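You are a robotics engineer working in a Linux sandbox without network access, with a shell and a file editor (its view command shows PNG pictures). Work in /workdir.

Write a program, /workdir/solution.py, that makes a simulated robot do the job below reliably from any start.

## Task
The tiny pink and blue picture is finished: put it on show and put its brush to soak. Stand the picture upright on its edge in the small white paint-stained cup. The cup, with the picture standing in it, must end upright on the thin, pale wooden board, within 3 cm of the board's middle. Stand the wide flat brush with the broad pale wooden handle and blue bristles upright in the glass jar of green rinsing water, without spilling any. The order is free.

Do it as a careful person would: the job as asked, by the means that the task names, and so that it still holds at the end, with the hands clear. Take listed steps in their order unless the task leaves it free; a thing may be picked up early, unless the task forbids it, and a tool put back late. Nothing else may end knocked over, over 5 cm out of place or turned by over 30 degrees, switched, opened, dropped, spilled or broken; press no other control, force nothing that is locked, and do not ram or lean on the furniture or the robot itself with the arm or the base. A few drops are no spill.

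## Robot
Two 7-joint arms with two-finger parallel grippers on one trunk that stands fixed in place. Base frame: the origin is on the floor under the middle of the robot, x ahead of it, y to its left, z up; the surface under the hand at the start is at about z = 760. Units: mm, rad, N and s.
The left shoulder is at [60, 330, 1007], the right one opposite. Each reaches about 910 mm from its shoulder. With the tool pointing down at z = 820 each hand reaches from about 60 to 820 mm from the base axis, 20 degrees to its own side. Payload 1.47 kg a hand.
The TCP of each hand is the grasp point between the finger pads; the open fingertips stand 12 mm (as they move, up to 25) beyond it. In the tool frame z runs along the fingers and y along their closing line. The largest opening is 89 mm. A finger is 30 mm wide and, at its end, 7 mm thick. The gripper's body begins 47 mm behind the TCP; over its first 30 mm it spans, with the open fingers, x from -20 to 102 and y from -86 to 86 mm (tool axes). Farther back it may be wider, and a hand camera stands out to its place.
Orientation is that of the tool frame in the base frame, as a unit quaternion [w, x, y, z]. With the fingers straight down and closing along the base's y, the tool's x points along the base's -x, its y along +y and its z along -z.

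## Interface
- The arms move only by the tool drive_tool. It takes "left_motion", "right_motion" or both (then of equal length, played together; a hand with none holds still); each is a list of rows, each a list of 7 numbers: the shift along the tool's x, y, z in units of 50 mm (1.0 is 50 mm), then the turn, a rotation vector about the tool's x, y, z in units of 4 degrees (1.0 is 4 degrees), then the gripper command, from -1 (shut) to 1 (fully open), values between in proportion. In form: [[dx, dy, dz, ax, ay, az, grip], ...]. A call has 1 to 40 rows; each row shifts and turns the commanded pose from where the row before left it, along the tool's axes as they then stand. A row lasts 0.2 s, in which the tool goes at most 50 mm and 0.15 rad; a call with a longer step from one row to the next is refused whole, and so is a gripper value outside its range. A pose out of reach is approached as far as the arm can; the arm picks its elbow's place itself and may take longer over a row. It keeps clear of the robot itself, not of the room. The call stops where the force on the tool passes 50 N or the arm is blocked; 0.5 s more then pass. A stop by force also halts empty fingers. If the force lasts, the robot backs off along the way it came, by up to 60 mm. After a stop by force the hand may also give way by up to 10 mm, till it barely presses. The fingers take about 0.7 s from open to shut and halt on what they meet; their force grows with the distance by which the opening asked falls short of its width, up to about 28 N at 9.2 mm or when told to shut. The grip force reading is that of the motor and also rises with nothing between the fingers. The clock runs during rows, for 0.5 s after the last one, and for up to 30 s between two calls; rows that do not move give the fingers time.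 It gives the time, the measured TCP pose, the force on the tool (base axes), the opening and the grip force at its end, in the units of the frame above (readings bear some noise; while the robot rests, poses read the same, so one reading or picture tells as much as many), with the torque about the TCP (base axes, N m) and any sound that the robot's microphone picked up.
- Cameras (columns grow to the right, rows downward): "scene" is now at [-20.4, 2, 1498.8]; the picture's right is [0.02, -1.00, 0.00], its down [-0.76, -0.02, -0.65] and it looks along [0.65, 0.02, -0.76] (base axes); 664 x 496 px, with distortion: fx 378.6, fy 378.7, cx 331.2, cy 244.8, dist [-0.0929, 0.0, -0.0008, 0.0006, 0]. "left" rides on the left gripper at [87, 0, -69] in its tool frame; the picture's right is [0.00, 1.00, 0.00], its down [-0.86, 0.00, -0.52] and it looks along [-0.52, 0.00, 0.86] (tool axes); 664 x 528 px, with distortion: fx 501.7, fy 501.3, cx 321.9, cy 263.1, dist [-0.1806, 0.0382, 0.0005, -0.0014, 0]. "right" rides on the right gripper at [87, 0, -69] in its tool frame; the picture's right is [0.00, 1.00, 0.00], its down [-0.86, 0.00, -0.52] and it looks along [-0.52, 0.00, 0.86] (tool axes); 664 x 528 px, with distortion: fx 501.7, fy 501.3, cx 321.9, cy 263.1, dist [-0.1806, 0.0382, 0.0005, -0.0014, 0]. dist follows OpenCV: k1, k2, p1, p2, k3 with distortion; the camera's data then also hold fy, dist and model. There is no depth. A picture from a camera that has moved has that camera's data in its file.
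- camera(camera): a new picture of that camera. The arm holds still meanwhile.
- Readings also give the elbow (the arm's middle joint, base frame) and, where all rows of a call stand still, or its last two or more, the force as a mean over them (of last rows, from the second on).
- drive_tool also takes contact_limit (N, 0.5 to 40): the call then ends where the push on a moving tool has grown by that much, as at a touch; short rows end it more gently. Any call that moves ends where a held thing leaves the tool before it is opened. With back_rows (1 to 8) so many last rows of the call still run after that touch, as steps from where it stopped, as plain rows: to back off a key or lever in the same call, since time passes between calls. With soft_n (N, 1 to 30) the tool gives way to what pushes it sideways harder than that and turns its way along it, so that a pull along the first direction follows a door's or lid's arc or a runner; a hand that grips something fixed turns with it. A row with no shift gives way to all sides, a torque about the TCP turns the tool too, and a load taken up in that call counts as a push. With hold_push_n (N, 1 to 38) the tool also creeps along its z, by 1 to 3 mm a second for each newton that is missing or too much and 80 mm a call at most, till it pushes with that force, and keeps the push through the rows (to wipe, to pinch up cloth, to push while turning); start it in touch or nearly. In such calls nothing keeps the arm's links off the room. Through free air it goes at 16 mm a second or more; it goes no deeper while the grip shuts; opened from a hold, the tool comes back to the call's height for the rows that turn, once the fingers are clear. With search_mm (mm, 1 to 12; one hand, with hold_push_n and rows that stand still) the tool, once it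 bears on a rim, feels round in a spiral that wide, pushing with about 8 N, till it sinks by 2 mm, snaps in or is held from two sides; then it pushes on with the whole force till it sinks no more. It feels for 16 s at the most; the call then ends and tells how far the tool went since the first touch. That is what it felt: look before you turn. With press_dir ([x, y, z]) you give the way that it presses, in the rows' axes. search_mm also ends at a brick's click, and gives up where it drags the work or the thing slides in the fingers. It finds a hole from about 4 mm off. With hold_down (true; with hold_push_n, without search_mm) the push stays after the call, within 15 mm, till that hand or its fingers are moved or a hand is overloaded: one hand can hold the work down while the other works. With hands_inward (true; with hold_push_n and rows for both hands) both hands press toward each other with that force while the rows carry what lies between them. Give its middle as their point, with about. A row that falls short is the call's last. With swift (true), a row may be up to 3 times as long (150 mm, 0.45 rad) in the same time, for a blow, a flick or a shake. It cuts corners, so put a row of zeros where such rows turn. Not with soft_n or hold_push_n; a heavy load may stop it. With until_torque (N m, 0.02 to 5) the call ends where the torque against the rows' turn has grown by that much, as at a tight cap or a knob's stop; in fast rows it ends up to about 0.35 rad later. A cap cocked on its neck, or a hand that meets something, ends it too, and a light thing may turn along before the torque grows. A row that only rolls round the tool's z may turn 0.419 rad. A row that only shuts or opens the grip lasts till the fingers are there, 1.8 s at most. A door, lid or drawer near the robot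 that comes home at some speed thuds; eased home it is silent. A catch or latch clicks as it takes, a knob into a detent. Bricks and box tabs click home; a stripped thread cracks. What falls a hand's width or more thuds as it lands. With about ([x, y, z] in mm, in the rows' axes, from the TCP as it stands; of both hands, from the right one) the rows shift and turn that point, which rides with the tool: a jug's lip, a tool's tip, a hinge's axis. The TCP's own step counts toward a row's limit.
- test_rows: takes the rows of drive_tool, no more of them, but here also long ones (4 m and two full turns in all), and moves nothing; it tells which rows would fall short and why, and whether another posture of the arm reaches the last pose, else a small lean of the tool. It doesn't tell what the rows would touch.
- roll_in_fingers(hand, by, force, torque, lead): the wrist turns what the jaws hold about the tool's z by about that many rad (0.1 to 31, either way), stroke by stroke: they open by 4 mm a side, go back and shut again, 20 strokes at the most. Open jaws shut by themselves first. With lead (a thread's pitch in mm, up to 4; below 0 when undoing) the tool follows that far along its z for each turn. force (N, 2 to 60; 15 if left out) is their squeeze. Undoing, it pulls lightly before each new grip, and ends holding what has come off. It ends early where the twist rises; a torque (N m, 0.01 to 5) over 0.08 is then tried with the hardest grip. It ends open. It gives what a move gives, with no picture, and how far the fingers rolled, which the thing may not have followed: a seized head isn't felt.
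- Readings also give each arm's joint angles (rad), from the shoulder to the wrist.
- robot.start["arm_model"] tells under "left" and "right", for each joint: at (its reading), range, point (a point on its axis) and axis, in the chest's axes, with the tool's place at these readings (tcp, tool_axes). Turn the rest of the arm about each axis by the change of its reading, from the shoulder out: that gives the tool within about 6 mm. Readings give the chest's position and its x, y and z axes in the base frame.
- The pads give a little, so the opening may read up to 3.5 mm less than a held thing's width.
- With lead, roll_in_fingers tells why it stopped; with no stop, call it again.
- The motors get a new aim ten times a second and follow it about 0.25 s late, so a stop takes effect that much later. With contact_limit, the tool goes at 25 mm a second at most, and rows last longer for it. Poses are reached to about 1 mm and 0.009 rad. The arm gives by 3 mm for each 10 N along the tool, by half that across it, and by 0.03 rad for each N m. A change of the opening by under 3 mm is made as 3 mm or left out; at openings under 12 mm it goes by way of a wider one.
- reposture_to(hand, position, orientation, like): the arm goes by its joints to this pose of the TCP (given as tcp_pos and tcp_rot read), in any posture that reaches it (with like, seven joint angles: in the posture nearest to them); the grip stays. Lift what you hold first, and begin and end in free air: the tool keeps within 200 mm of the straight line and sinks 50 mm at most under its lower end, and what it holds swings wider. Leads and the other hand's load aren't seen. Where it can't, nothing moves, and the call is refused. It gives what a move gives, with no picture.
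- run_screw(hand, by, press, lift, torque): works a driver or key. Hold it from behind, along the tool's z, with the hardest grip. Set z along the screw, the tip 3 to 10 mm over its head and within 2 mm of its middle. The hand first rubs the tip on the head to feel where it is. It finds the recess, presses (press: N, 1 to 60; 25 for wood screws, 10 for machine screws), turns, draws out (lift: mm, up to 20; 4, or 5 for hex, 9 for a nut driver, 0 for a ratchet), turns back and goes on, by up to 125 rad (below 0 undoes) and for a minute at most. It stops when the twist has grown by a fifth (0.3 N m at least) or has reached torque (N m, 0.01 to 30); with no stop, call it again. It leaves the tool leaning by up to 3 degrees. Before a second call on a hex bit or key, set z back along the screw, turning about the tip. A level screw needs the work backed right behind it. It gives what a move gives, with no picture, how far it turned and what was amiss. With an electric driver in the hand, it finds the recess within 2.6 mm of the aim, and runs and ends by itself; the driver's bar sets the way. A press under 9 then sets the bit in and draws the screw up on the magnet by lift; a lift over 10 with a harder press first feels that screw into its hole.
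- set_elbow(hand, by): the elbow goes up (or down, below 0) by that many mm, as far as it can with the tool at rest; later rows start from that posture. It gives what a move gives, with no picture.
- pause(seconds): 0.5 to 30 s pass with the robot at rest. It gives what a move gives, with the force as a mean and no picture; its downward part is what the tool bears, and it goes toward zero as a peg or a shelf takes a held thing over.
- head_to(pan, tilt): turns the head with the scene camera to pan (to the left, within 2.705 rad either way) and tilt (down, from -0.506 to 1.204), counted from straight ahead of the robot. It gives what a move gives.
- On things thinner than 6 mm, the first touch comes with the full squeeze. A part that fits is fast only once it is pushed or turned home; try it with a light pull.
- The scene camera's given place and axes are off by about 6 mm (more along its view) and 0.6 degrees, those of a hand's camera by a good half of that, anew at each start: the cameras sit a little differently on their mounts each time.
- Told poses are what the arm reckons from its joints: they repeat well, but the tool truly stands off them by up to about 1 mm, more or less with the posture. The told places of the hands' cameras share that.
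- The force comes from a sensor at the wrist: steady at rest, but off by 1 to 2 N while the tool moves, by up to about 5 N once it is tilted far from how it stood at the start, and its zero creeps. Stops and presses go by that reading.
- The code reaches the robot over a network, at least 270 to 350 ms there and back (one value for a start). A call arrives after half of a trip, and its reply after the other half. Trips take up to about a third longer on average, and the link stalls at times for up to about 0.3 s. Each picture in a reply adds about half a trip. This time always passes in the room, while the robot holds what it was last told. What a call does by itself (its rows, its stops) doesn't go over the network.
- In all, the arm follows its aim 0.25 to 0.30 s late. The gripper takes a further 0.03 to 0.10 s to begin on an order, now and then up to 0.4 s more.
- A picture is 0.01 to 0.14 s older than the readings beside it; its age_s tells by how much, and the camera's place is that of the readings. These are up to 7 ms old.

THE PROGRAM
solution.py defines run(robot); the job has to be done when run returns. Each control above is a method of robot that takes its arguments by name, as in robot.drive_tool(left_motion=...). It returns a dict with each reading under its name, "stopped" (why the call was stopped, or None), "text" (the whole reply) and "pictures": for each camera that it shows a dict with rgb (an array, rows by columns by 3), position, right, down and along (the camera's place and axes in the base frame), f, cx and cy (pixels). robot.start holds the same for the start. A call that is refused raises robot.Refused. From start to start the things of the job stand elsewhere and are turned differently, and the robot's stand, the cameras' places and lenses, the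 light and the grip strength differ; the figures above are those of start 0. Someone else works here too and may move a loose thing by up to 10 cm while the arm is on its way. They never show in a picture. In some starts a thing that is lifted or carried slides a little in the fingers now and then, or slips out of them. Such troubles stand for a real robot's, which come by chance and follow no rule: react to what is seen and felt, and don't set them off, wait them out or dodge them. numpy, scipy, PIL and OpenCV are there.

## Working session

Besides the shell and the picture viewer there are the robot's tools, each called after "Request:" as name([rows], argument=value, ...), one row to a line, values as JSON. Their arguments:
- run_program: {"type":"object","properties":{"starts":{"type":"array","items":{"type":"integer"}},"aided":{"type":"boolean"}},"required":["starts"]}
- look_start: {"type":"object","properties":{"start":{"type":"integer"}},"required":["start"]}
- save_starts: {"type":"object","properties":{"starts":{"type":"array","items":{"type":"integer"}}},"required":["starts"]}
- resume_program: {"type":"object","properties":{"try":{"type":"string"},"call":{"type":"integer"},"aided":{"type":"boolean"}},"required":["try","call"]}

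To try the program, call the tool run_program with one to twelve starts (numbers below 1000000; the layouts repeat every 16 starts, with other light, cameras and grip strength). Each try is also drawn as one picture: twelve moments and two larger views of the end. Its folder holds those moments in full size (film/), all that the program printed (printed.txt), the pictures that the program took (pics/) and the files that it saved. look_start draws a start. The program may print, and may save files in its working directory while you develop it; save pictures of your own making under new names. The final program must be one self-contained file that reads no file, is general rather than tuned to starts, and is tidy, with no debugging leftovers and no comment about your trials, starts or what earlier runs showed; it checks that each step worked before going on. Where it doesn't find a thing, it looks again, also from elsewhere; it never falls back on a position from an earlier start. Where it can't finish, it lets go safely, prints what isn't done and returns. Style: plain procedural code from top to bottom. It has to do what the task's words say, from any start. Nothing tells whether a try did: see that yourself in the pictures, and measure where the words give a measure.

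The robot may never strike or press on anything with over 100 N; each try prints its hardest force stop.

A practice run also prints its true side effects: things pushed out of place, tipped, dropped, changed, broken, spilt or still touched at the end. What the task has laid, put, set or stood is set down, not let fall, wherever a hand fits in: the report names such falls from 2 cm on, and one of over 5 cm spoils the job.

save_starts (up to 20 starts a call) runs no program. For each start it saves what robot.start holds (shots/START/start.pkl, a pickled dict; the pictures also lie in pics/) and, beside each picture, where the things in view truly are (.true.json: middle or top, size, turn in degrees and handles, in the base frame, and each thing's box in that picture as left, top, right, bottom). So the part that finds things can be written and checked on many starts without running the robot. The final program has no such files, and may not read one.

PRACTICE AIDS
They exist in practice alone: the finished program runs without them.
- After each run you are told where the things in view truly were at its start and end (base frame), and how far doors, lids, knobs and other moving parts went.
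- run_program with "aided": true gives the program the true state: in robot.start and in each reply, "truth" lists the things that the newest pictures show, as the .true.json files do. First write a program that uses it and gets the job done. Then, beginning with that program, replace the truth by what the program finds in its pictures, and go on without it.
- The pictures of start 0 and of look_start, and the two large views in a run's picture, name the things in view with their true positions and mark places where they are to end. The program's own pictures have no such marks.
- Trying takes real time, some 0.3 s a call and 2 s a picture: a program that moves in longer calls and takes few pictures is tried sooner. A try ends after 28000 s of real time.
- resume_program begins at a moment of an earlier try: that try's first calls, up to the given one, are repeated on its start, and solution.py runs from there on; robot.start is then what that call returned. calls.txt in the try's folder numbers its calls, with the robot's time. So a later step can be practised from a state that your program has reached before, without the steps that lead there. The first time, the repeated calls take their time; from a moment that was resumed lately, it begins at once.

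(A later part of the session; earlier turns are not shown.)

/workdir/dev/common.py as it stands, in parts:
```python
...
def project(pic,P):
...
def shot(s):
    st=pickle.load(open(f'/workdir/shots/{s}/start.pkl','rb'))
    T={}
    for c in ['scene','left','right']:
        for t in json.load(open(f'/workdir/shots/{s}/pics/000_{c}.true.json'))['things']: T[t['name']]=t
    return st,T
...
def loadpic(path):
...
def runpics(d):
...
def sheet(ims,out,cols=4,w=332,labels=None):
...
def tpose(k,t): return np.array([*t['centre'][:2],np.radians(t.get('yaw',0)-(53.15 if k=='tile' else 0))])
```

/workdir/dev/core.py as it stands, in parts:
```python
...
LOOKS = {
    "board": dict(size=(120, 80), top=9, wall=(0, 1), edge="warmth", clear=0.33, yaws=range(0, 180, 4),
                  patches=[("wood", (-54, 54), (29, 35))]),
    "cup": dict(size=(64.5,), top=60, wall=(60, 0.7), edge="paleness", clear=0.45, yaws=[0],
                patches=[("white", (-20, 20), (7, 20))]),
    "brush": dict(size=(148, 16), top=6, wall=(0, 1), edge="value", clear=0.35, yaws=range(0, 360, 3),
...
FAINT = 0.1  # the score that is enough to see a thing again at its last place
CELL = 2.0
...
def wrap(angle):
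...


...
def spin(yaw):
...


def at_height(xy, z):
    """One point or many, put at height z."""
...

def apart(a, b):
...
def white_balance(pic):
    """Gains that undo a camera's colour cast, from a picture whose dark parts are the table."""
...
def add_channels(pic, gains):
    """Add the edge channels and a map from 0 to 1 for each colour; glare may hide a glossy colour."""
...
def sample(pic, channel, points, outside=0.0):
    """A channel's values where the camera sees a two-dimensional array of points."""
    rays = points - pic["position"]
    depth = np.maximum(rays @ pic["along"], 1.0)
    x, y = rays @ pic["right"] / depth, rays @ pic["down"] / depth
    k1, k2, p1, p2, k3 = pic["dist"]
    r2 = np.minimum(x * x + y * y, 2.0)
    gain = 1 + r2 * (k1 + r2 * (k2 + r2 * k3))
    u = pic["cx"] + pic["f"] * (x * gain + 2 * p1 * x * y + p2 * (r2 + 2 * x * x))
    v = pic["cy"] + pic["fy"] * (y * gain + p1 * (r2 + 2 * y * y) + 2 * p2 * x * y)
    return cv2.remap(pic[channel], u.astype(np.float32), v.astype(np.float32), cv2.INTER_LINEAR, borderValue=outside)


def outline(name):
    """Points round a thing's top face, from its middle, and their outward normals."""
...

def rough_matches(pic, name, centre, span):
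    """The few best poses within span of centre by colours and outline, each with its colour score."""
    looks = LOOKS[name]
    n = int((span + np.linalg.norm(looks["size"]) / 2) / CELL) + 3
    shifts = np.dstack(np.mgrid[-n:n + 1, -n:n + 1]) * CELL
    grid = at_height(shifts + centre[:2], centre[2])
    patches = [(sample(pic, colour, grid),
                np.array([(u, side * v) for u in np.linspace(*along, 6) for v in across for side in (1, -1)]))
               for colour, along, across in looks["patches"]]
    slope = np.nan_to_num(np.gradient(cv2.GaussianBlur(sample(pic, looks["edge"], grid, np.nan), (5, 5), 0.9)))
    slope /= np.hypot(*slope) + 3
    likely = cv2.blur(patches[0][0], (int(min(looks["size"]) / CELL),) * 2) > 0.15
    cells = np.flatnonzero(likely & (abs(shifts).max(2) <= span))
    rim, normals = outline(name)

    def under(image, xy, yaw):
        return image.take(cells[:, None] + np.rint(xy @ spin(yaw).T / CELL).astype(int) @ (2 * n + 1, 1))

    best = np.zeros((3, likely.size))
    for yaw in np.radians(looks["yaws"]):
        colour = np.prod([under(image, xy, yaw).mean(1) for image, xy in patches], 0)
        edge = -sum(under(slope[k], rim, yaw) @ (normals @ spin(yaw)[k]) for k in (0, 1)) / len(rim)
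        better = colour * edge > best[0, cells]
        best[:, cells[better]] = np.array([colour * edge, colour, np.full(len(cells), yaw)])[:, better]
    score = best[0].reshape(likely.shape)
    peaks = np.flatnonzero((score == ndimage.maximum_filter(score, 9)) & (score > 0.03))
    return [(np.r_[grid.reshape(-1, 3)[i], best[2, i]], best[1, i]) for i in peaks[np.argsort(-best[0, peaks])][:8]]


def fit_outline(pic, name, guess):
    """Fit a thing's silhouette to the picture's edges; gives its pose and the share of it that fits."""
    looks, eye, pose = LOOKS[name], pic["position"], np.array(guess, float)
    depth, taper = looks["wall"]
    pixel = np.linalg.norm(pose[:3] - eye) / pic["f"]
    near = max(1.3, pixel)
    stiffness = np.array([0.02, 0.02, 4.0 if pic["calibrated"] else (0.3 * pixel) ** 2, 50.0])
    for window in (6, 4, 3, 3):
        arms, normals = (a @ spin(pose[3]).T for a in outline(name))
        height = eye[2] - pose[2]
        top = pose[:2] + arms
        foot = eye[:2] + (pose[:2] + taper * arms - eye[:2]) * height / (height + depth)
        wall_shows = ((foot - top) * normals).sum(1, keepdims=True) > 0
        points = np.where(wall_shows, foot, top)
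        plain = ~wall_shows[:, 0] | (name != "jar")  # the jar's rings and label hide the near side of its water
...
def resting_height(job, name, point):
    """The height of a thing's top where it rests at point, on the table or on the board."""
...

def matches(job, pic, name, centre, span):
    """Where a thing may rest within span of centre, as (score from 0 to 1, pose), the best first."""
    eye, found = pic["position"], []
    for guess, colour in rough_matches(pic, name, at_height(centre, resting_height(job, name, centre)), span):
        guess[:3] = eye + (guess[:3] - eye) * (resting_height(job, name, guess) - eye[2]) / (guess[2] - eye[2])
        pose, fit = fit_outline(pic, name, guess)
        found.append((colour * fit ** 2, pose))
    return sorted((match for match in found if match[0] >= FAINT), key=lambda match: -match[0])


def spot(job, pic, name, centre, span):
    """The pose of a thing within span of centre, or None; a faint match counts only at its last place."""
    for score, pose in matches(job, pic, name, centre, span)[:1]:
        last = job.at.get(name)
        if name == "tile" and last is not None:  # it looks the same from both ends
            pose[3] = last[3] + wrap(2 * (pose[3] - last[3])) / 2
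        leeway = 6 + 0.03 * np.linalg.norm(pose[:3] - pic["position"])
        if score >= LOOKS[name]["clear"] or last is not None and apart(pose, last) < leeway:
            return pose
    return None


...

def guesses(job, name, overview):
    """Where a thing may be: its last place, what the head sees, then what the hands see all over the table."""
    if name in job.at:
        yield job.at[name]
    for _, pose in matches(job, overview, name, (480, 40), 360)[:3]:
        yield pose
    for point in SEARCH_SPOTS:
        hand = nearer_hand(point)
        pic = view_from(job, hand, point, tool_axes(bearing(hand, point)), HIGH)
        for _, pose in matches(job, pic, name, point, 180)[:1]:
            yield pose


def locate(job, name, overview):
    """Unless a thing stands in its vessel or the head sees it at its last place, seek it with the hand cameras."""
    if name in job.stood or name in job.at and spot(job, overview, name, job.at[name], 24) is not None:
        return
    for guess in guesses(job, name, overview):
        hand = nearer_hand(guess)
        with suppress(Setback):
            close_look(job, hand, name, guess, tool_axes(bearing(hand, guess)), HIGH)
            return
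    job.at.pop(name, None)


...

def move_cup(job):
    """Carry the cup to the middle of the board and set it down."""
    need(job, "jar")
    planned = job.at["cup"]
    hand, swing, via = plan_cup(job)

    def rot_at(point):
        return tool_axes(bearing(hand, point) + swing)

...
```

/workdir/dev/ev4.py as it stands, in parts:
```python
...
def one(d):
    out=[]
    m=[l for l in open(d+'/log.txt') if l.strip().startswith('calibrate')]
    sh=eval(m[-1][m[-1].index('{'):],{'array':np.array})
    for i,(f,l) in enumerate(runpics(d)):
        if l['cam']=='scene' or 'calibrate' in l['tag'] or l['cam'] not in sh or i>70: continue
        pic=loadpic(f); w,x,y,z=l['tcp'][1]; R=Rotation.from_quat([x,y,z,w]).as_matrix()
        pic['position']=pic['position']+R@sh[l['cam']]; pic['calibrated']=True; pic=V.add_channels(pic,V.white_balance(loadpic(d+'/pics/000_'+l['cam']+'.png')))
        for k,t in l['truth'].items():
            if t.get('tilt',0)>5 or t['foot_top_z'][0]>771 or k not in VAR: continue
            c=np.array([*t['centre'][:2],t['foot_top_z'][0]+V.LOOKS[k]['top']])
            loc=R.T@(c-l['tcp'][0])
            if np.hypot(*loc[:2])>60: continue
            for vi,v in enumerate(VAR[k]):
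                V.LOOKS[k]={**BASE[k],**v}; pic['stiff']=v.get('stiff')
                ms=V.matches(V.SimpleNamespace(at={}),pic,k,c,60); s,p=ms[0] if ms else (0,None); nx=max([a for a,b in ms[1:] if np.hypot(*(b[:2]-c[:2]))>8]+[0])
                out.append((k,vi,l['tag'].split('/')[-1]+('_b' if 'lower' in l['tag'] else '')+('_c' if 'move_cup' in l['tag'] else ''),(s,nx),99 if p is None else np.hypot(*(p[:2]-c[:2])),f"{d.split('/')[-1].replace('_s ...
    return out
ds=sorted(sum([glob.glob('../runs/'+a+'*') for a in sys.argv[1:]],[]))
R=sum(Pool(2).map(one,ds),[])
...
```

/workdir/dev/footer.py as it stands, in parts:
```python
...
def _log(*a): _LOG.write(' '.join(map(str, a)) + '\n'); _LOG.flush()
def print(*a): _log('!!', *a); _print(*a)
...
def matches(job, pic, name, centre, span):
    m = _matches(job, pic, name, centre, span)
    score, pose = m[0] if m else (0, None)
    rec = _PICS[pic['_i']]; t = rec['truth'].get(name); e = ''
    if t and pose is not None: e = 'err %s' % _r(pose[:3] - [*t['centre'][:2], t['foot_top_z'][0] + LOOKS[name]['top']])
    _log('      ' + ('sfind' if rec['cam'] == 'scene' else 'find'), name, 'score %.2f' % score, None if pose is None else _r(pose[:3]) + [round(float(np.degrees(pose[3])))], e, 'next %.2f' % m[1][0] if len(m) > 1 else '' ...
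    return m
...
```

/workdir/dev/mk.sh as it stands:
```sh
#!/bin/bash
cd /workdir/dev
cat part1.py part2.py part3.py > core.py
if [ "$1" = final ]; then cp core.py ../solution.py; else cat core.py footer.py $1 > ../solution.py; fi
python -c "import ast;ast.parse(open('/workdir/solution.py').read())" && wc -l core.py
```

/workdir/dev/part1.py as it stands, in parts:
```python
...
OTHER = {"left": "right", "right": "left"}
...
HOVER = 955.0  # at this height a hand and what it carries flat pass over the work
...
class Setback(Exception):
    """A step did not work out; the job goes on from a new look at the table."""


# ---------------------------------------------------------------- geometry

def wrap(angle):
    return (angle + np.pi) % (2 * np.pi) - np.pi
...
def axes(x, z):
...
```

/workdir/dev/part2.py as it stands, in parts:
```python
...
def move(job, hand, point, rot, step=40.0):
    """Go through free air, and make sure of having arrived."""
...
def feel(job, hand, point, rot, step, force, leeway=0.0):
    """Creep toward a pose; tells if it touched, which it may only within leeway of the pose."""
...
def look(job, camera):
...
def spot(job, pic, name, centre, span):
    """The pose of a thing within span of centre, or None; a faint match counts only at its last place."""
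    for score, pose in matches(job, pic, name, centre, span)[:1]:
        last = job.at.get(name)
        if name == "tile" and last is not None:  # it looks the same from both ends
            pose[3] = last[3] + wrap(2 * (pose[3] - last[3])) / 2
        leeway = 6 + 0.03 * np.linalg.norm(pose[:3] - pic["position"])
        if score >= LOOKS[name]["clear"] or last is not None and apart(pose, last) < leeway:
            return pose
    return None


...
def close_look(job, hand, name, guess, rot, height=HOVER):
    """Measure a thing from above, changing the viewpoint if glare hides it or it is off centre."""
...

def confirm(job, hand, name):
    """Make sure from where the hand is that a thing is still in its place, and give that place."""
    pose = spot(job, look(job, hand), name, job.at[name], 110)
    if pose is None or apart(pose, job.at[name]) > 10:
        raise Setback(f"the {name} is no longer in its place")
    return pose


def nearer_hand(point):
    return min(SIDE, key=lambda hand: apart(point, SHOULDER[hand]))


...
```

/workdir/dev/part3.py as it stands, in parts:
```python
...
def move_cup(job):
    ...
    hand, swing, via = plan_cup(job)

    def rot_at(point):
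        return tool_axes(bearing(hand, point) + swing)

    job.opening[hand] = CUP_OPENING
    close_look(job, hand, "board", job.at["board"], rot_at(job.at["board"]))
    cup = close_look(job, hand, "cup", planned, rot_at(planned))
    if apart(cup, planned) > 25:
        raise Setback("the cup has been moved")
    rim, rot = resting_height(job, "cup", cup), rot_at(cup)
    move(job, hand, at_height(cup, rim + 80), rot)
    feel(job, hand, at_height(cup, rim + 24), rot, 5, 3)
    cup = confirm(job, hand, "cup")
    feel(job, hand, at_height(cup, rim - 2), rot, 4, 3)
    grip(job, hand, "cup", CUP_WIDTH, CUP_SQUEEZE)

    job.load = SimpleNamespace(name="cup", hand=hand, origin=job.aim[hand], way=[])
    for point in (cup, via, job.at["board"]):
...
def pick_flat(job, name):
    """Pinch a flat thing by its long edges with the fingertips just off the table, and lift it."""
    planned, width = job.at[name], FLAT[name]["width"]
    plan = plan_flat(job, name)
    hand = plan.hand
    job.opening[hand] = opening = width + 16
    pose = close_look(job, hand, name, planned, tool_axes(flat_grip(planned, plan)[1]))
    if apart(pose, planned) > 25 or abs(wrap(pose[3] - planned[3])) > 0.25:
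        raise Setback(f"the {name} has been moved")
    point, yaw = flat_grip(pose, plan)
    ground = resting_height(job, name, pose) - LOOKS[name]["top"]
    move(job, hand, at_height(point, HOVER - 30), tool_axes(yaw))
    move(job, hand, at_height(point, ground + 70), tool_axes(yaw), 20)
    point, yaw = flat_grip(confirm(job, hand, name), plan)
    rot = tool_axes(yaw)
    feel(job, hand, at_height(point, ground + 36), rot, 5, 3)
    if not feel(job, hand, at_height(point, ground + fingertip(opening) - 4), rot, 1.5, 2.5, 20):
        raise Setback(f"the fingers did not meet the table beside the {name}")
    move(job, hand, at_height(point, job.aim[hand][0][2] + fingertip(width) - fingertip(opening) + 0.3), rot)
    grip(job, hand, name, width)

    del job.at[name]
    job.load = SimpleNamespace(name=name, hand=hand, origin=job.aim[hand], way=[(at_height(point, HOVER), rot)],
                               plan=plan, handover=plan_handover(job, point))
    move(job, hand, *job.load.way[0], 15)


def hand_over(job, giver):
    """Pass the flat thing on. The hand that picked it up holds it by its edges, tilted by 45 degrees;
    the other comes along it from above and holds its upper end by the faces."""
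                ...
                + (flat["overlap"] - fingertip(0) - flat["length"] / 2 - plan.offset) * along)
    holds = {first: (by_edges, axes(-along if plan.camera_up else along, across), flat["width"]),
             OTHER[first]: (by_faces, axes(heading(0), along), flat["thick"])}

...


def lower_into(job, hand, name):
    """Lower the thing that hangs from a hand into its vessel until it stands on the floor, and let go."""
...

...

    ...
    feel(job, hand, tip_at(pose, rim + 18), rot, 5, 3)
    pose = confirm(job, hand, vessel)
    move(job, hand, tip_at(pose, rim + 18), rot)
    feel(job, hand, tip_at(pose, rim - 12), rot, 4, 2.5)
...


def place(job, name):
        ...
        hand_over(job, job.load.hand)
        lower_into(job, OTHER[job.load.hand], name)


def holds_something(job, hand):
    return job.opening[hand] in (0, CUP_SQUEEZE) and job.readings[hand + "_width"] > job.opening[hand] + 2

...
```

```bash
cd /workdir/runs && python - <<'EOF'
import glob,re
for d in sorted(glob.glob('01[0-6]_*')+glob.glob('021_*')):
    L=open(d+'/log.txt').read().split('\n'); last={}; out=[]
    for i,l in enumerate(L):
        m=re.match(r' +truth (\w+) (\[.*\]) tilt (\S+) yaw (\S+)',l)
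        if m: last[m[1]]=(eval(m[2]),m[3],m[4])
        if 'TOUCH' in l and ('lower' in l or 'stand' in l) and re.search(r' w (3\.|4\.)',l):
            tcp=eval(re.search(r'\[.*?\]',l)[0]); F=re.search(r'F (\[.*?\])',l)[1]
            after={}
            for k in L[i:i+14]:
                m=re.match(r' +truth (\w+) (\[.*\]) tilt (\S+) yaw (\S+)',k)
                if m and m[1] not in after: after[m[1]]=(eval(m[2]),m[3])
            t=last.get('tile'); c=last.get('cup')
            print(d,'touch z',tcp[2],'F',F,'tile-tcp',[round(a-b,1) for a,b in zip(t[0][:2],tcp)],'tile z',t[0][2],'tile-cup',[a-b for a,b in zip(t[0][:2],c[0])],'after',after.get('tile'),'cupmove',[a-b for a,b in zip(after['cup'][0][:2],c[0])] if 'cup' in after else 0)
EOF
```

```text
010_start1 touch z 848.4 F [0.0, 0.2, 0.1] tile-tcp [-1.7, -2.3] tile z 850.0 tile-cup [0.0, -2.0] after ([523.0, 242.0, 808.0], '90') cupmove 0
010_start11 touch z 847.9 F [0.5, 0.0, 0.5] tile-tcp [-0.9, -0.7] tile z 849.0 tile-cup [0.0, 0.0] after ([562.0, -14.0, 808.0], '90') cupmove 0
010_start14 touch z 849.0 F [-0.1, 0.1, 0.6] tile-tcp [0.2, 0.5] tile z 850.0 tile-cup [0.0, 1.0] after ([384.0, -74.0, 808.0], '90') cupmove 0
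010_start2 touch z 847.3 F [0.0, -0.3, 0.4] tile-tcp [-0.6, -0.3] tile z 850.0 tile-cup [0.0, -1.0] after ([464.0, 243.0, 808.0], '90') cupmove 0
010_start3 touch z 845.2 F [0.0, -0.4, 0.3] tile-tcp [-0.3, -0.1] tile z 852.0 tile-cup [1.0, 0.0] after ([440.0, -2.0, 808.0], '90') cupmove 0
010_start4 touch z 845.7 F [0.1, 0.3, 0.4] tile-tcp [-0.1, 0.7] tile z 852.0 tile-cup [-1.0, 1.0] after ([518.0, 123.0, 808.0], '90') cupmove 0
010_start5 touch z 863.5 F [-0.1, -0.1, 0.8] tile-tcp [-0.2, -1.5] tile z 834.0 tile-cup [0.0, 0.0] after ([532.0, 46.0, 808.0], '90') cupmove 0
010_start6 touch z 848.6 F [0.0, 0.1, 0.6] tile-tcp [-0.5, -0.6] tile z 849.0 tile-cup [-1.0, -2.0] after ([413.0, 140.0, 808.0], '90') cupmove [-1.0, -2.0]
011_start10 touch z 847.6 F [-0.3, 0.2, 0.4] tile-tcp [0.8, 1.6] tile z 850.0 tile-cup [1.0, 1.0] after ([259.0, 219.0, 808.0], '90') cupmove 0
011_start5 touch z 851.7 F [0.1, -0.2, 0.6] tile-tcp [1.4, 1.6] tile z 847.0 tile-cup [1.0, 3.0] after ([534.0, 48.0, 808.0], '90') cupmove [2.0, 3.0]
011_start8 touch z 846.7 F [-0.3, -0.1, 0.6] tile-tcp [0.2, -0.1] tile z 851.0 tile-cup [1.0, 1.0] after ([357.0, 83.0, 808.0], '90') cupmove 0
011_start9 touch z 848.0 F [0.2, 0.5, 0.5] tile-tcp [-0.1, -0.2] tile z 850.0 tile-cup [0.0, 2.0] after ([317.0, 172.0, 808.0], '90') cupmove 0
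012_start12 touch z 845.6 F [-0.3, 0.2, 0.6] tile-tcp [0.6, -0.3] tile z 852.0 tile-cup [0.0, 1.0] after ([632.0, 213.0, 808.0], '90') cupmove 0
012_start13 touch z 844.1 F [0.1, 0.1, 1.2] tile-tcp [-0.6, -0.4] tile z 854.0 tile-cup [-1.0, 0.0] after ([499.0, 247.0, 808.0], '90') cupmove 0
012_start15 touch z 848.5 F [0.2, -0.3, 0.8] tile-tcp [0.5, 0.5] tile z 848.0 tile-cup [1.0, 2.0] after ([372.0, 170.0, 808.0], '90') cupmove 0
013_start16 touch z 835.9 F [0.1, 0.0, 1.0] tile-tcp [0.7, 1.4] tile z 844.0 tile-cup [2.0, 1.0] after ([535.0, 79.0, 799.0], '90') cupmove 0
013_start19 touch z 836.5 F [-0.1, 0.2, 0.5] tile-tcp [0.4, 0.6] tile z 843.0 tile-cup [1.0, -1.0] after ([637.0, 49.0, 799.0], '90') cupmove 0
013_start28 touch z 837.6 F [0.2, 0.0, 0.7] tile-tcp [0.0, -1.0] tile z 842.0 tile-cup [0.0, 1.0] after ([481.0, 22.0, 799.0], '90') cupmove 0
016_start18 touch z 846.0 F [0.2, 0.1, 0.3] tile-tcp [-0.6, 1.1] tile z 851.0 tile-cup [0.0, 2.0] after ([472.0, 237.0, 807.0], '73') cupmove 0
016_start20 touch z 848.1 F [-0.2, -0.1, 0.5] tile-tcp [-1.6, -2.0] tile z 849.0 tile-cup [-2.0, -3.0] after ([516.0, 117.0, 808.0], '90') cupmove [-1.0, -2.0]
016_start23 touch z 848.0 F [-0.1, 0.0, 0.6] tile-tcp [-1.9, -2.2] tile z 850.0 tile-cup [-1.0, -3.0] after ([336.0, 192.0, 808.0], '90') cupmove [-1.0, -3.0]
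016_start27 touch z 846.3 F [0.0, -0.4, 0.4] tile-tcp [-1.3, 0.8] tile z 851.0 tile-cup [-1.0, 2.0] after ([560.0, -10.0, 808.0], '90') cupmove 0
016_start30 touch z 851.5 F [0.1, -0.2, 0.8] tile-tcp [0.8, -1.8] tile z 845.0 tile-cup [1.0, -2.0] after ([387.0, -78.0, 808.0], '90') cupmove [2.0, -2.0]
016_start77 touch z 848.1 F [-0.2, 0.3, -0.2] tile-tcp [0.1, 3.5] tile z 850.0 tile-cup [1.0, 4.0] after ([503.0, 253.0, 808.0], '90') cupmove [1.0, 3.0]
021_start102 touch z 844.6 F [0.0, 0.0, 0.3] tile-tcp [-1.9, -1.5] tile z 853.0 tile-cup [-1.0, 0.0] after ([414.0, 140.0, 808.0], '90') cupmove 0
021_start103 touch z 851.5 F [0.4, 0.4, 0.8] tile-tcp [1.5, 1.9] tile z 846.0 tile-cup [1.0, 2.0] after ([339.0, 196.0, 808.0], '90') cupmove 0
021_start104 touch z 855.1 F [0.2, 0.0, 0.2] tile-tcp [2.3, 1.7] tile z 843.0 tile-cup [3.0, 3.0] after ([349.0, 92.0, 807.0], '108') cupmove [2.0, 4.0]
```

```bash
cd /workdir/dev && python - <<'EOF'
s=open('part1.py').read()
old=s[s.index('def rough_matches'):s.index('def fit_outline')]
new='''def colour_patches(name):
    """Each colour of a thing, with points from its middle where that colour shows."""
    return [(colour, np.array([(u, side * v) for u in np.linspace(*along, 6) for v in across for side in (1, -1)]))
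            for colour, along, across in LOOKS[name]["patches"]]


def colour_score(pic, name, pose):
    """How well a thing's colours show at a pose; what lies outside the picture counts half."""
    return np.prod([sample(pic, colour, at_height([pose[:2] + xy @ spin(pose[3]).T], pose[2]), 0.5).mean()
                    for colour, xy in colour_patches(name)])


def rough_matches(pic, name, centre, span):
    """The few best poses within span of centre, by colours and outline."""
    looks = LOOKS[name]
    n = int((span + np.linalg.norm(looks["size"]) / 2) / CELL) + 3
    shifts = np.dstack(np.mgrid[-n:n + 1, -n:n + 1]) * CELL
    grid = at_height(shifts + centre[:2], centre[2])
    patches = [(sample(pic, colour, grid), xy) for colour, xy in colour_patches(name)]
    slope = np.nan_to_num(np.gradient(cv2.GaussianBlur(sample(pic, looks["edge"], grid, np.nan), (5, 5), 0.9)))
    slope /= np.hypot(*slope) + 3
    likely = cv2.blur(patches[0][0], (int(min(looks["size"]) / CELL),) * 2) > 0.15
    cells = np.flatnonzero(likely & (abs(shifts).max(2) <= span))
    rim, normals = outline(name)

    def under(image, xy, yaw):
        return image.take(cells[:, None] + np.rint(xy @ spin(yaw).T / CELL).astype(int) @ (2 * n + 1, 1))

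    score, best_yaw = np.zeros((2, *likely.shape))
    for yaw in np.radians(looks["yaws"]):
        colour = np.prod([under(image, xy, yaw).mean(1) for image, xy in patches], 0)
        edge = -sum(under(slope[k], rim, yaw) @ (normals @ spin(yaw)[k]) for k in (0, 1)) / len(rim)
        better = colour * edge > score.flat[cells]
        score.flat[cells[better]], best_yaw.flat[cells[better]] = (colour * edge)[better], yaw
    peaks = (score == ndimage.maximum_filter(score, 9)) & (score > 0.03)
    return list(np.c_[grid[peaks], best_yaw[peaks]][np.argsort(-score[peaks])][:8])


'''
open('part1.py','w').write(s.replace(old,new))
s=open('part2.py').read()
old=s[s.index('def matches'):s.index('def spot')]
new='''def matches(job, pic, name, centre, span):
    """Where a thing may rest within span of centre, as (score from 0 to 1, pose), the best first."""
    eye, found = pic["position"], []
    guesses = rough_matches(pic, name, at_height(centre, resting_height(job, name, centre)), span)
    if name in job.at and apart(job.at[name], centre) < span:
        guesses.append(job.at[name].copy())
    for guess in guesses:
        guess[:3] = eye + (guess[:3] - eye) * (resting_height(job, name, guess) - eye[2]) / (guess[2] - eye[2])
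        pose, fit = fit_outline(pic, name, guess)
        found.append((colour_score(pic, name, pose) * fit ** 2, pose))
    return sorted((match for match in found if match[0] >= FAINT), key=lambda match: -match[0])


'''
s=s.replace(old,new).replace("def guesses(job","def leads(job").replace("in guesses(job","in leads(job")
open('part2.py','w').write(s)
EOF
./mk.sh
cat > ev7.py <<'EOF'
"""confirm-style test: last pose true (+-1.5mm) and last pose off by 20..90 mm"""
from common import *
import core as V, sys, collections
from types import SimpleNamespace as NS
from scipy.spatial.transform import Rotation
from multiprocessing import Pool
cv2.setNumThreads(1)
def one(d):
    out=[]; rng=np.random.default_rng(1)
    m=[l for l in open(d+'/log.txt') if l.strip().startswith('calibrate')]
    sh=eval(m[-1][m[-1].index('{'):],{'array':np.array}); T={}
    for i,(f,l) in enumerate(runpics(d)):
        T.update(l['truth'])
        if l['cam']=='scene' or not l['tag'].endswith('confirm') or l['cam'] not in sh: continue
        pic=loadpic(f); w,x,y,z=l['tcp'][1]; R=Rotation.from_quat([x,y,z,w]).as_matrix()
        pic['position']=pic['position']+R@sh[l['cam']]; pic['calibrated']=True; pic=V.add_channels(pic,V.white_balance(loadpic(d+'/pics/000_'+l['cam']+'.png')))
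        for k,t in l['truth'].items():
            if t.get('tilt',0)>5 or t['foot_top_z'][0]>771 or (len(sys.argv)>2 and ONLY and k not in ONLY): continue
            c=np.array([*t['centre'][:2],t['foot_top_z'][0]+V.LOOKS[k]['top'],tpose(k,t)[2]])
            if np.hypot(*(c[:2]-l['tcp'][0][:2]))>45: continue
            if k=='board' and 'move_cup' not in l['tag']: continue
            job=NS(at={})
            if 'board' in T: job.at['board']=np.r_[T['board']['centre'][:2],769,np.radians(T['board']['yaw'])]
            n=f"{d.split('/')[-1].replace('_start','/')}:{i}"; tag=l['tag'].split('/')[0]
            job.at[k]=c+np.r_[rng.normal(0,1.2,2),0,rng.normal(0,0.02)]
            ms=V.matches(job,pic,k,job.at[k],110); tr=[(s,p) for s,p in ms if V.apart(p,c)<6]; fa=[s for s,p in ms if V.apart(p,c)>=6]
            s=tr[0][0] if tr else 0; out.append((k,tag,'stay',round(s,2),round(s-max(fa+[0.1]),2),round(V.apart(tr[0][1],c),1) if tr else 99,n))
    return out
ONLY=[a for a in sys.argv[1:] if a in V.LOOKS]
ds=sorted(sum([glob.glob('../runs/'+a+'*') for a in sys.argv[1:] if a not in ONLY],[]))
R=sum(Pool(2).map(one,ds),[])
S=collections.defaultdict(list)
for r in R: S[r[:3]].append(tuple(float(x) for x in r[3:6])+r[6:])
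for k in sorted(S):
    v=S[k]; print(k,len(v),'med',np.median([a[0] for a in v]),'low',[(a[0],a[3]) for a in sorted(v)[:3]],'margin',[(a[1],a[3]) for a in sorted(v,key=lambda a:a[1])[:3]],'err',[(a[2],a[3]) for a in sorted(v,key=lambda a:-a[2])[:2]])
EOF
time python ev7.py 010 011 012 013 016 021
```

```text
833 core.py
('board', 'move_cup', 'stay') 28 med 0.385 low [(0.26, '012/15:15'), (0.27, '016/23:18'), (0.28, '021/103:15')] margin [(0.05, '012/15:15'), (0.07, '016/23:18'), (0.09, '016/30:15')] err [(2.8, '010/2:14'), (2.8, '021/103:15')]
('brush', 'pick_flat', 'stay') 35 med 0.99 low [(0.27, '021/104:44'), (0.27, '021/104:38'), (0.27, '021/104:47')] margin [(0.15, '021/104:38'), (0.15, '021/104:44'), (0.17, '021/104:35')] err [(1.6, '010/4:35'), (1.5, '016/30:29')]
('cup', 'lower_into', 'stay') 55 med 0.56 low [(0.28, '016/23:27'), (0.29, '021/103:30'), (0.3, '016/30:24')] margin [(0.18, '016/23:27'), (0.19, '021/103:30'), (0.2, '016/30:24')] err [(2.7, '013/19:24'), (2.0, '010/11:21')]
('cup', 'move_cup', 'stay') 28 med 0.76 low [(0.48, '011/5:14'), (0.52, '010/5:9'), (0.54, '013/28:37')] margin [(0.38, '011/5:14'), (0.42, '010/5:9'), (0.44, '013/28:37')] err [(3.0, '013/19:30'), (2.5, '021/103:14')]
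('jar', 'lower_into', 'stay') 56 med 0.55 low [(0.33, '016/77:32'), (0.36, '010/11:30'), (0.4, '016/77:31')] margin [(0.16, '016/77:32'), (0.21, '010/11:30'), (0.22, '021/102:31')] err [(2.0, '011/9:44'), (2.0, '013/19:15')]
('tile', 'pick_flat', 'stay') 34 med 0.63 low [(0.31, '013/28:27'), (0.34, '012/13:21'), (0.36, '012/12:22')] margin [(0.21, '013/28:27'), (0.24, '012/13:21'), (0.26, '012/12:22')] err [(3.6, '010/4:24'), (3.5, '021/103:21')]
real	0m15.066s
user	0m26.626s
sys	0m0.292s
```

```bash
cd /workdir/dev && python - <<'EOF'
from common import *
import core as V
from types import SimpleNamespace as NS
from scipy.spatial.transform import Rotation
ims=[];labs=[]
for d,i in (('012_start15',15),('016_start23',18),('016_start30',15),('021_start103',15)):
    d='../runs/'+d; f,l=runpics(d)[i]
    m=[x for x in open(d+'/log.txt') if x.strip().startswith('calibrate')]; sh=eval(m[-1][m[-1].index('{'):],{'array':np.array})
    pic=loadpic(f); w,x,y,z=l['tcp'][1]; R=Rotation.from_quat([x,y,z,w]).as_matrix()
    pic['position']=pic['position']+R@sh[l['cam']]; pic['calibrated']=True; pic=V.add_channels(pic,V.white_balance(loadpic(d+'/pics/000_'+l['cam']+'.png')))
    t=l['truth']['board']; c=np.r_[t['centre'][:2],769,np.radians(t['yaw'])]
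    ms=V.matches(NS(at={'board':c}),pic,'board',c,110); im=pic['rgb'].copy()
    print(d,[(round(s,2),np.round(p[:2]-c[:2]).tolist(),round(np.degrees(V.wrap(2*(p[3]-c[3]))/2))) for s,p in ms])
    seen=0
    for s,p in ms:
        true=V.apart(p,c)<6
        if not true and seen: continue
        seen+=not true
        for q in project(pic,V.at_height(p[:2]+V.outline('board')[0]@V.spin(p[3]).T,769)): cv2.circle(im,tuple(int(a) for a in q),2,(0,255,0) if true else (255,0,0),-1)
    ims.append(im); labs.append(d)
sheet(ims,'m1.png',cols=4,w=400,labels=labs)
EOF
```

```text
../runs/012_start15 [(np.float64(0.29), [0.0, 0.0], 0), (np.float64(0.26), [1.0, 1.0], 0), (np.float64(0.22), [-13.0, -21.0], 0), (np.float64(0.1), [-27.0, -6.0], -90), (np.float64(0.1), [-23.0, -38.0], 0)]
../runs/016_start23 [(np.float64(0.27), [2.0, 0.0], -1), (np.float64(0.27), [2.0, 0.0], -1), (np.float64(0.21), [-15.0, 4.0], -1), (np.float64(0.1), [-41.0, 11.0], -1)]
../runs/016_start30 [(np.float64(0.3), [0.0, 0.0], -1), (np.float64(0.3), [0.0, 0.0], -1), (np.float64(0.2), [6.0, -24.0], -1), (np.float64(0.11), [12.0, -48.0], -1)]
../runs/021_start103 [(np.float64(0.28), [3.0, -0.0], 0), (np.float64(0.28), [3.0, -0.0], 0), (np.float64(0.16), [-15.0, 4.0], 0), (np.float64(0.15), [-27.0, 7.0], 0)]
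```

View /workdir/dev/m1.png

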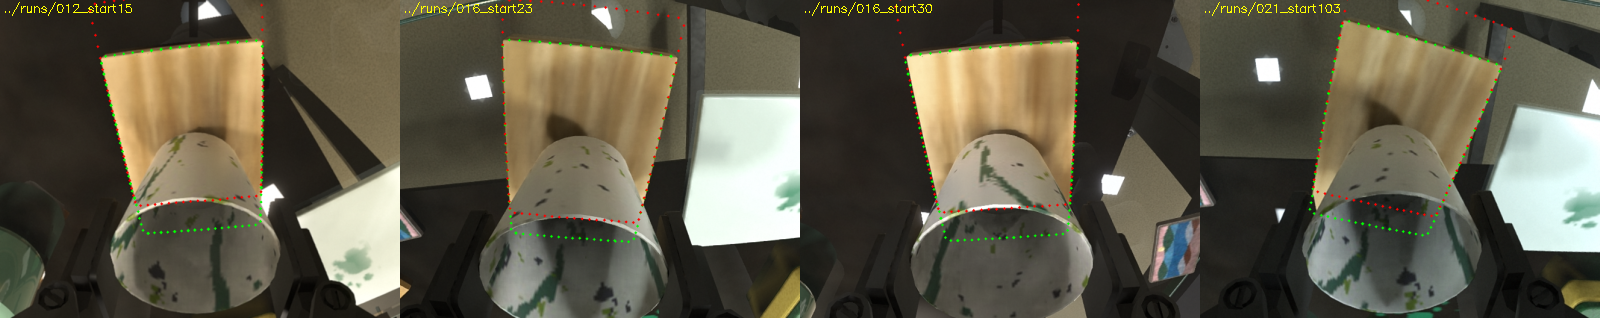

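```bash
cd /workdir/dev && python - <<'EOF'
s=open('part1.py').read()
s=s.replace('''    """A step did not work out; the job goes on from a new look at the table."""
''','''    """A step did not work out; the job goes on from a new look at the table."""


class Moved(Setback):
    """A thing has been moved while a hand was on its way to it."""
''')
open('part1.py','w').write(s)

s=open('part2.py').read()
old=s[s.index('def confirm'):s.index('def nearer_hand')]
new='''def confirm(job, hand, name, height=HOVER):
    """Make sure that a thing is still in its place, if need be from higher up, and give that place."""
    last, (point, rot) = job.at[name], job.aim[hand]
    pose = spot(job, look(job, hand), name, last, 110)
    if pose is None or apart(pose, last) > 10 or abs(wrap(pose[3] - last[3])) > 0.25:
        pose = close_look(job, hand, name, last, rot, height)
        check_unmoved(name, pose, last, 10)
        move(job, hand, at_height(point, height), rot, 20)
        feel(job, hand, point, rot, 5, 3)
    return pose


'''
new='''def check_unmoved(name, pose, last, leeway):
    if apart(pose, last) > leeway or abs(wrap(pose[3] - last[3])) > 0.25:
        raise Moved(f"the {name} has been moved")


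def confirm(job, hand, name, height=HOVER):
    """Make sure that a thing is still in its place, if need be from higher up, and give that place."""
    last, (point, rot) = job.at[name], job.aim[hand]
    pose = spot(job, look(job, hand), name, last, 110)
    if pose is None or apart(pose, last) > 10:
        pose = close_look(job, hand, name, last, rot, height)
        check_unmoved(name, pose, last, 10)
        move(job, hand, at_height(point, height), rot, 20)
        feel(job, hand, point, rot, 5, 3)
    return pose


'''
s=s.replace(old,new)
open('part2.py','w').write(s)

s=open('part3.py').read()
def rep(a,b):
    global s
    assert s.count(a)==1,(a,s.count(a))
    s=s.replace(a,b)
rep('''    if apart(cup, planned) > 25:
        raise Setback("the cup has been moved")
''','''    check_unmoved("cup", cup, planned, 25)
''')
rep('''    if apart(pose, planned) > 25 or abs(wrap(pose[3] - planned[3])) > 0.25:
        raise Setback(f"the {name} has been moved")
''','''    check_unmoved(name, pose, planned, 25)
''')
rep("pose = confirm(job, hand, vessel)","pose = confirm(job, hand, vessel, height)")
rep("    confirm(job, hand, vessel)\n","    confirm(job, hand, vessel, height)\n")
rep('''    holds = {first: (by_edges, axes(''','''    if taker == first:  # with no table in the way, the fingertips can reach well past the thin edges
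        by_edges += 6 * across
    holds = {first: (by_edges, axes(''')
rep('''        lower_into(job, OTHER[job.load.hand], name)
''','''        try:
            lower_into(job, OTHER[job.load.hand], name)
        except Moved:
            lower_into(job, OTHER[job.load.hand], name)
''')
open('part3.py','w').write(s)
EOF
grep -n "pose\[3\]\|yaws" part1.py | head -20
```

```text
23:# the score of a clear match, the yaws to try in degrees, and its colour patches as (colour, range
26:    "board": dict(size=(120, 80), top=9, wall=(0, 1), edge="warmth", clear=0.33, yaws=range(0, 180, 4),
28:    "cup": dict(size=(64.5,), top=60, wall=(60, 0.7), edge="paleness", clear=0.45, yaws=[0],
30:    "brush": dict(size=(148, 16), top=6, wall=(0, 1), edge="value", clear=0.35, yaws=range(0, 360, 3),
32:    "tile": dict(size=(68, 40), top=4, wall=(0, 1), edge="b", clear=0.28, yaws=range(0, 180, 6),
34:    "jar": dict(size=(77,), top=56, wall=(50, 1), edge="g", clear=0.3, yaws=[0],
129:    local = (np.asarray(points)[..., :2] - pose[:2]) @ spin(pose[3])
204:    return np.prod([sample(pic, colour, at_height([pose[:2] + xy @ spin(pose[3]).T], pose[2]), 0.5).mean()
225:    for yaw in np.radians(looks["yaws"]):
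242:        arms, normals = (a @ spin(pose[3]).T for a in outline(name))
```

```bash
cd /workdir/dev && python - <<'EOF'
s=open('part2.py').read()
a='''        if name == "tile" and last is not None:  # it looks the same from both ends'''
b='''        if name != "brush" and last is not None:  # the others look the same from both ends'''
assert a in s
open('part2.py','w').write(s.replace(a,b))
EOF
cat > x_force.py <<'EOF'

# exercise the fall-back paths: every low look is blind once; each vessel "moves" twice
_spot = spot; _blind = set(); _moved = {}
def spot(job, pic, name, centre, span):
    p = _spot(job, pic, name, centre, span)
    f = _sys._getframe(1)
    if f.f_code.co_name == 'confirm':
        key = (name, f.f_back.f_code.co_name, f.f_back.f_lineno)
        if f.f_back.f_code.co_name == 'lower_into' and _moved.get(name, 0) < 2:
            _moved[name] = _moved.get(name, 0) + 1; _log('      forced move'); raise Moved('forced')
        if key not in _blind:
            _blind.add(key); _log('      forced blind'); return None
    return p
EOF
./mk.sh x_force.py
```

```text
849 core.py
```

Request:
run_program(starts=[103,104], aided=true)

```text
start 103: the program ran to its end; ended at 827 s after 346 calls; force stops 0; side effects: none; picture: runs/022_start103/film.png
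truly, at the start (base frame, mm): acrylic picture tile middle [358.0, 44.0, 762.0], turned 64.0 degrees; white mixing cup middle [639.0, -45.0, 790.0], turned 97.0 degrees; birch plaque middle [336.0, 194.0, 764.0], turned 167.0 degrees; flat wash brush middle [489.0, -40.0, 763.0], turned -53.0 degrees; rinsing jar middle [639.0, 66.0, 812.0], turned 139.0 degrees; paint palette middle [364.0, -271.0, 765.0], turned -86.0 degrees; crumpled paper wad middle [497.0, -276.0, 780.0], turned -90.0 degrees; green yarn loop middle [535.0, -204.0, 765.0]; slate bottle cap middle [662.0, -234.0, 857.0], turned -110.0 degrees; green round brush middle [363.0, -338.0, 763.0], turned 4.0 degrees; teal filbert brush middle [459.0, -332.0, 766.0], turned 25.0 degrees; frosted mixing slab middle [370.0, 330.0, 763.0], turned -95.0 degrees; slate blue brush middle [352.0, -360.0, 763.0], turned 14.0 degrees; black rigger brush middle [354.0, -367.0, 769.0], turned 19.0 degrees; silver shader brush middle [326.0, -357.0, 764.0], turned 12.0 degrees; black detail brush middle [305.0, -351.0, 762.0], turned 8.0 degrees
truly, at the end (base frame, mm): acrylic picture tile middle [336.0, 193.0, 808.0], turned 64.0 degrees; white mixing cup middle [336.0, 193.0, 799.0], turned 135.0 degrees; birch plaque middle [336.0, 194.0, 764.0], turned 167.0 degrees; flat wash brush middle [618.0, 77.0, 838.0], turned -24.0 degrees; rinsing jar middle [639.0, 66.0, 812.0], turned 139.0 degrees; unfinished landscape painting middle [355.0, -575.0, 766.0], turned -93.0 degrees; cream liner brush middle [374.0, -399.0, 764.0], turned 32.0 degrees; blue flat brush middle [345.0, -390.0, 771.0], turned 24.0 degrees; grey mixing plate middle [395.0, -435.0, 760.0], turned -90.0 degrees; birch spotter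 brush middle [367.0, -385.0, 765.0], turned 26.0 degrees; amber round brush middle [355.0, -382.0, 764.0], turned 26.0 degrees; black rigger brush middle [354.0, -367.0, 769.0], turned 19.0 degrees; black long brush middle [338.0, -374.0, 763.0], turned 19.0 degrees; silver shader brush middle [326.0, -357.0, 764.0], turned 12.0 degrees; yellow yarn scrap middle [470.0, -452.0, 776.0]; slate blue brush middle [352.0, -360.0, 763.0], turned 14.0 degrees
truly, parts that move: water mister trigger turns from 0 (shut) to 20 (open) degrees: -0 at the start, -0 to -0 on the way, -0 at the end
Setback: the right hand was stopped early at [642. -46. 836.]
Setback: the cup has been moved
Setback: the tile has slipped in the right hand
Setback: forced
Setback: the tile has slipped in the right hand
Setback: the tile has slipped in the right hand
Setback: forced
Done: the picture stands in the cup on the board, and the brush in the jar.

start 104: the program ran to its end; ended at 616 s after 280 calls; force stops 0; side effects: none; picture: runs/022_start104/film.png
truly, at the start (base frame, mm): acrylic picture tile middle [320.0, -114.0, 762.0], turned 135.0 degrees; white mixing cup middle [467.0, -59.0, 790.0], turned 40.0 degrees; birch plaque middle [355.0, 81.0, 764.0], turned 166.0 degrees; flat wash brush middle [511.0, -143.0, 763.0], turned 3.0 degrees; rinsing jar middle [613.0, -12.0, 812.0], turned -28.0 degrees; crumpled paper wad middle [497.0, -326.0, 780.0], turned -90.0 degrees; green yarn loop middle [535.0, -254.0, 765.0]; slate bottle cap middle [662.0, -284.0, 857.0], turned -110.0 degrees; paint palette middle [364.0, -321.0, 765.0], turned -86.0 degrees; grey crochet hook middle [564.0, -303.0, 763.0], turned 101.0 degrees; blue pencil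 middle [556.0, -313.0, 763.0], turned 98.0 degrees; rust bottle cap middle [712.0, -239.0, 857.0], turned -170.0 degrees; slate paint bottle middle [662.0, -284.0, 821.0], turned -110.0 degrees; teal filbert brush middle [459.0, -382.0, 766.0], turned 25.0 degrees; navy bottle cap middle [675.0, -351.0, 857.0], turned -50.0 degrees; frosted mixing slab middle [370.0, 280.0, 763.0], turned -95.0 degrees
truly, at the end (base frame, mm): acrylic picture tile middle [353.0, 80.0, 808.0], turned 50.0 degrees; white mixing cup middle [354.0, 81.0, 799.0], turned 40.0 degrees; birch plaque middle [355.0, 81.0, 764.0], turned 166.0 degrees; flat wash brush middle [594.0, 1.0, 838.0], turned -29.0 degrees; rinsing jar middle [613.0, -12.0, 812.0], turned -28.0 degrees; blue flat brush middle [345.0, -440.0, 771.0], turned 24.0 degrees; cream liner brush middle [374.0, -449.0, 764.0], turned 32.0 degrees; birch spotter brush middle [367.0, -435.0, 765.0], turned 26.0 degrees; black rigger brush middle [354.0, -417.0, 769.0], turned 19.0 degrees; amber round brush middle [355.0, -431.0, 764.0], turned 26.0 degrees; black long brush middle [338.0, -424.0, 763.0], turned 19.0 degrees; grey mixing plate middle [395.0, -485.0, 760.0], turned -90.0 degrees; silver shader brush middle [326.0, -406.0, 764.0], turned 12.0 degrees; unfinished landscape painting middle [355.0, -625.0, 766.0], turned -93.0 degrees; black detail brush middle [305.0, -401.0, 762.0], turned 8.0 degrees; slate blue brush middle [352.0, -409.0, 763.0], turned 14.0 degrees
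truly, parts that move: water mister trigger turns from 0 (shut) to 20 (open) degrees: -0 at the start, -0 to -0 on the way, -0 at the end
Setback: the tile has been moved
Setback: forced
Setback: forced
Done: the picture stands in the cup on the board, and the brush in the jar.
```

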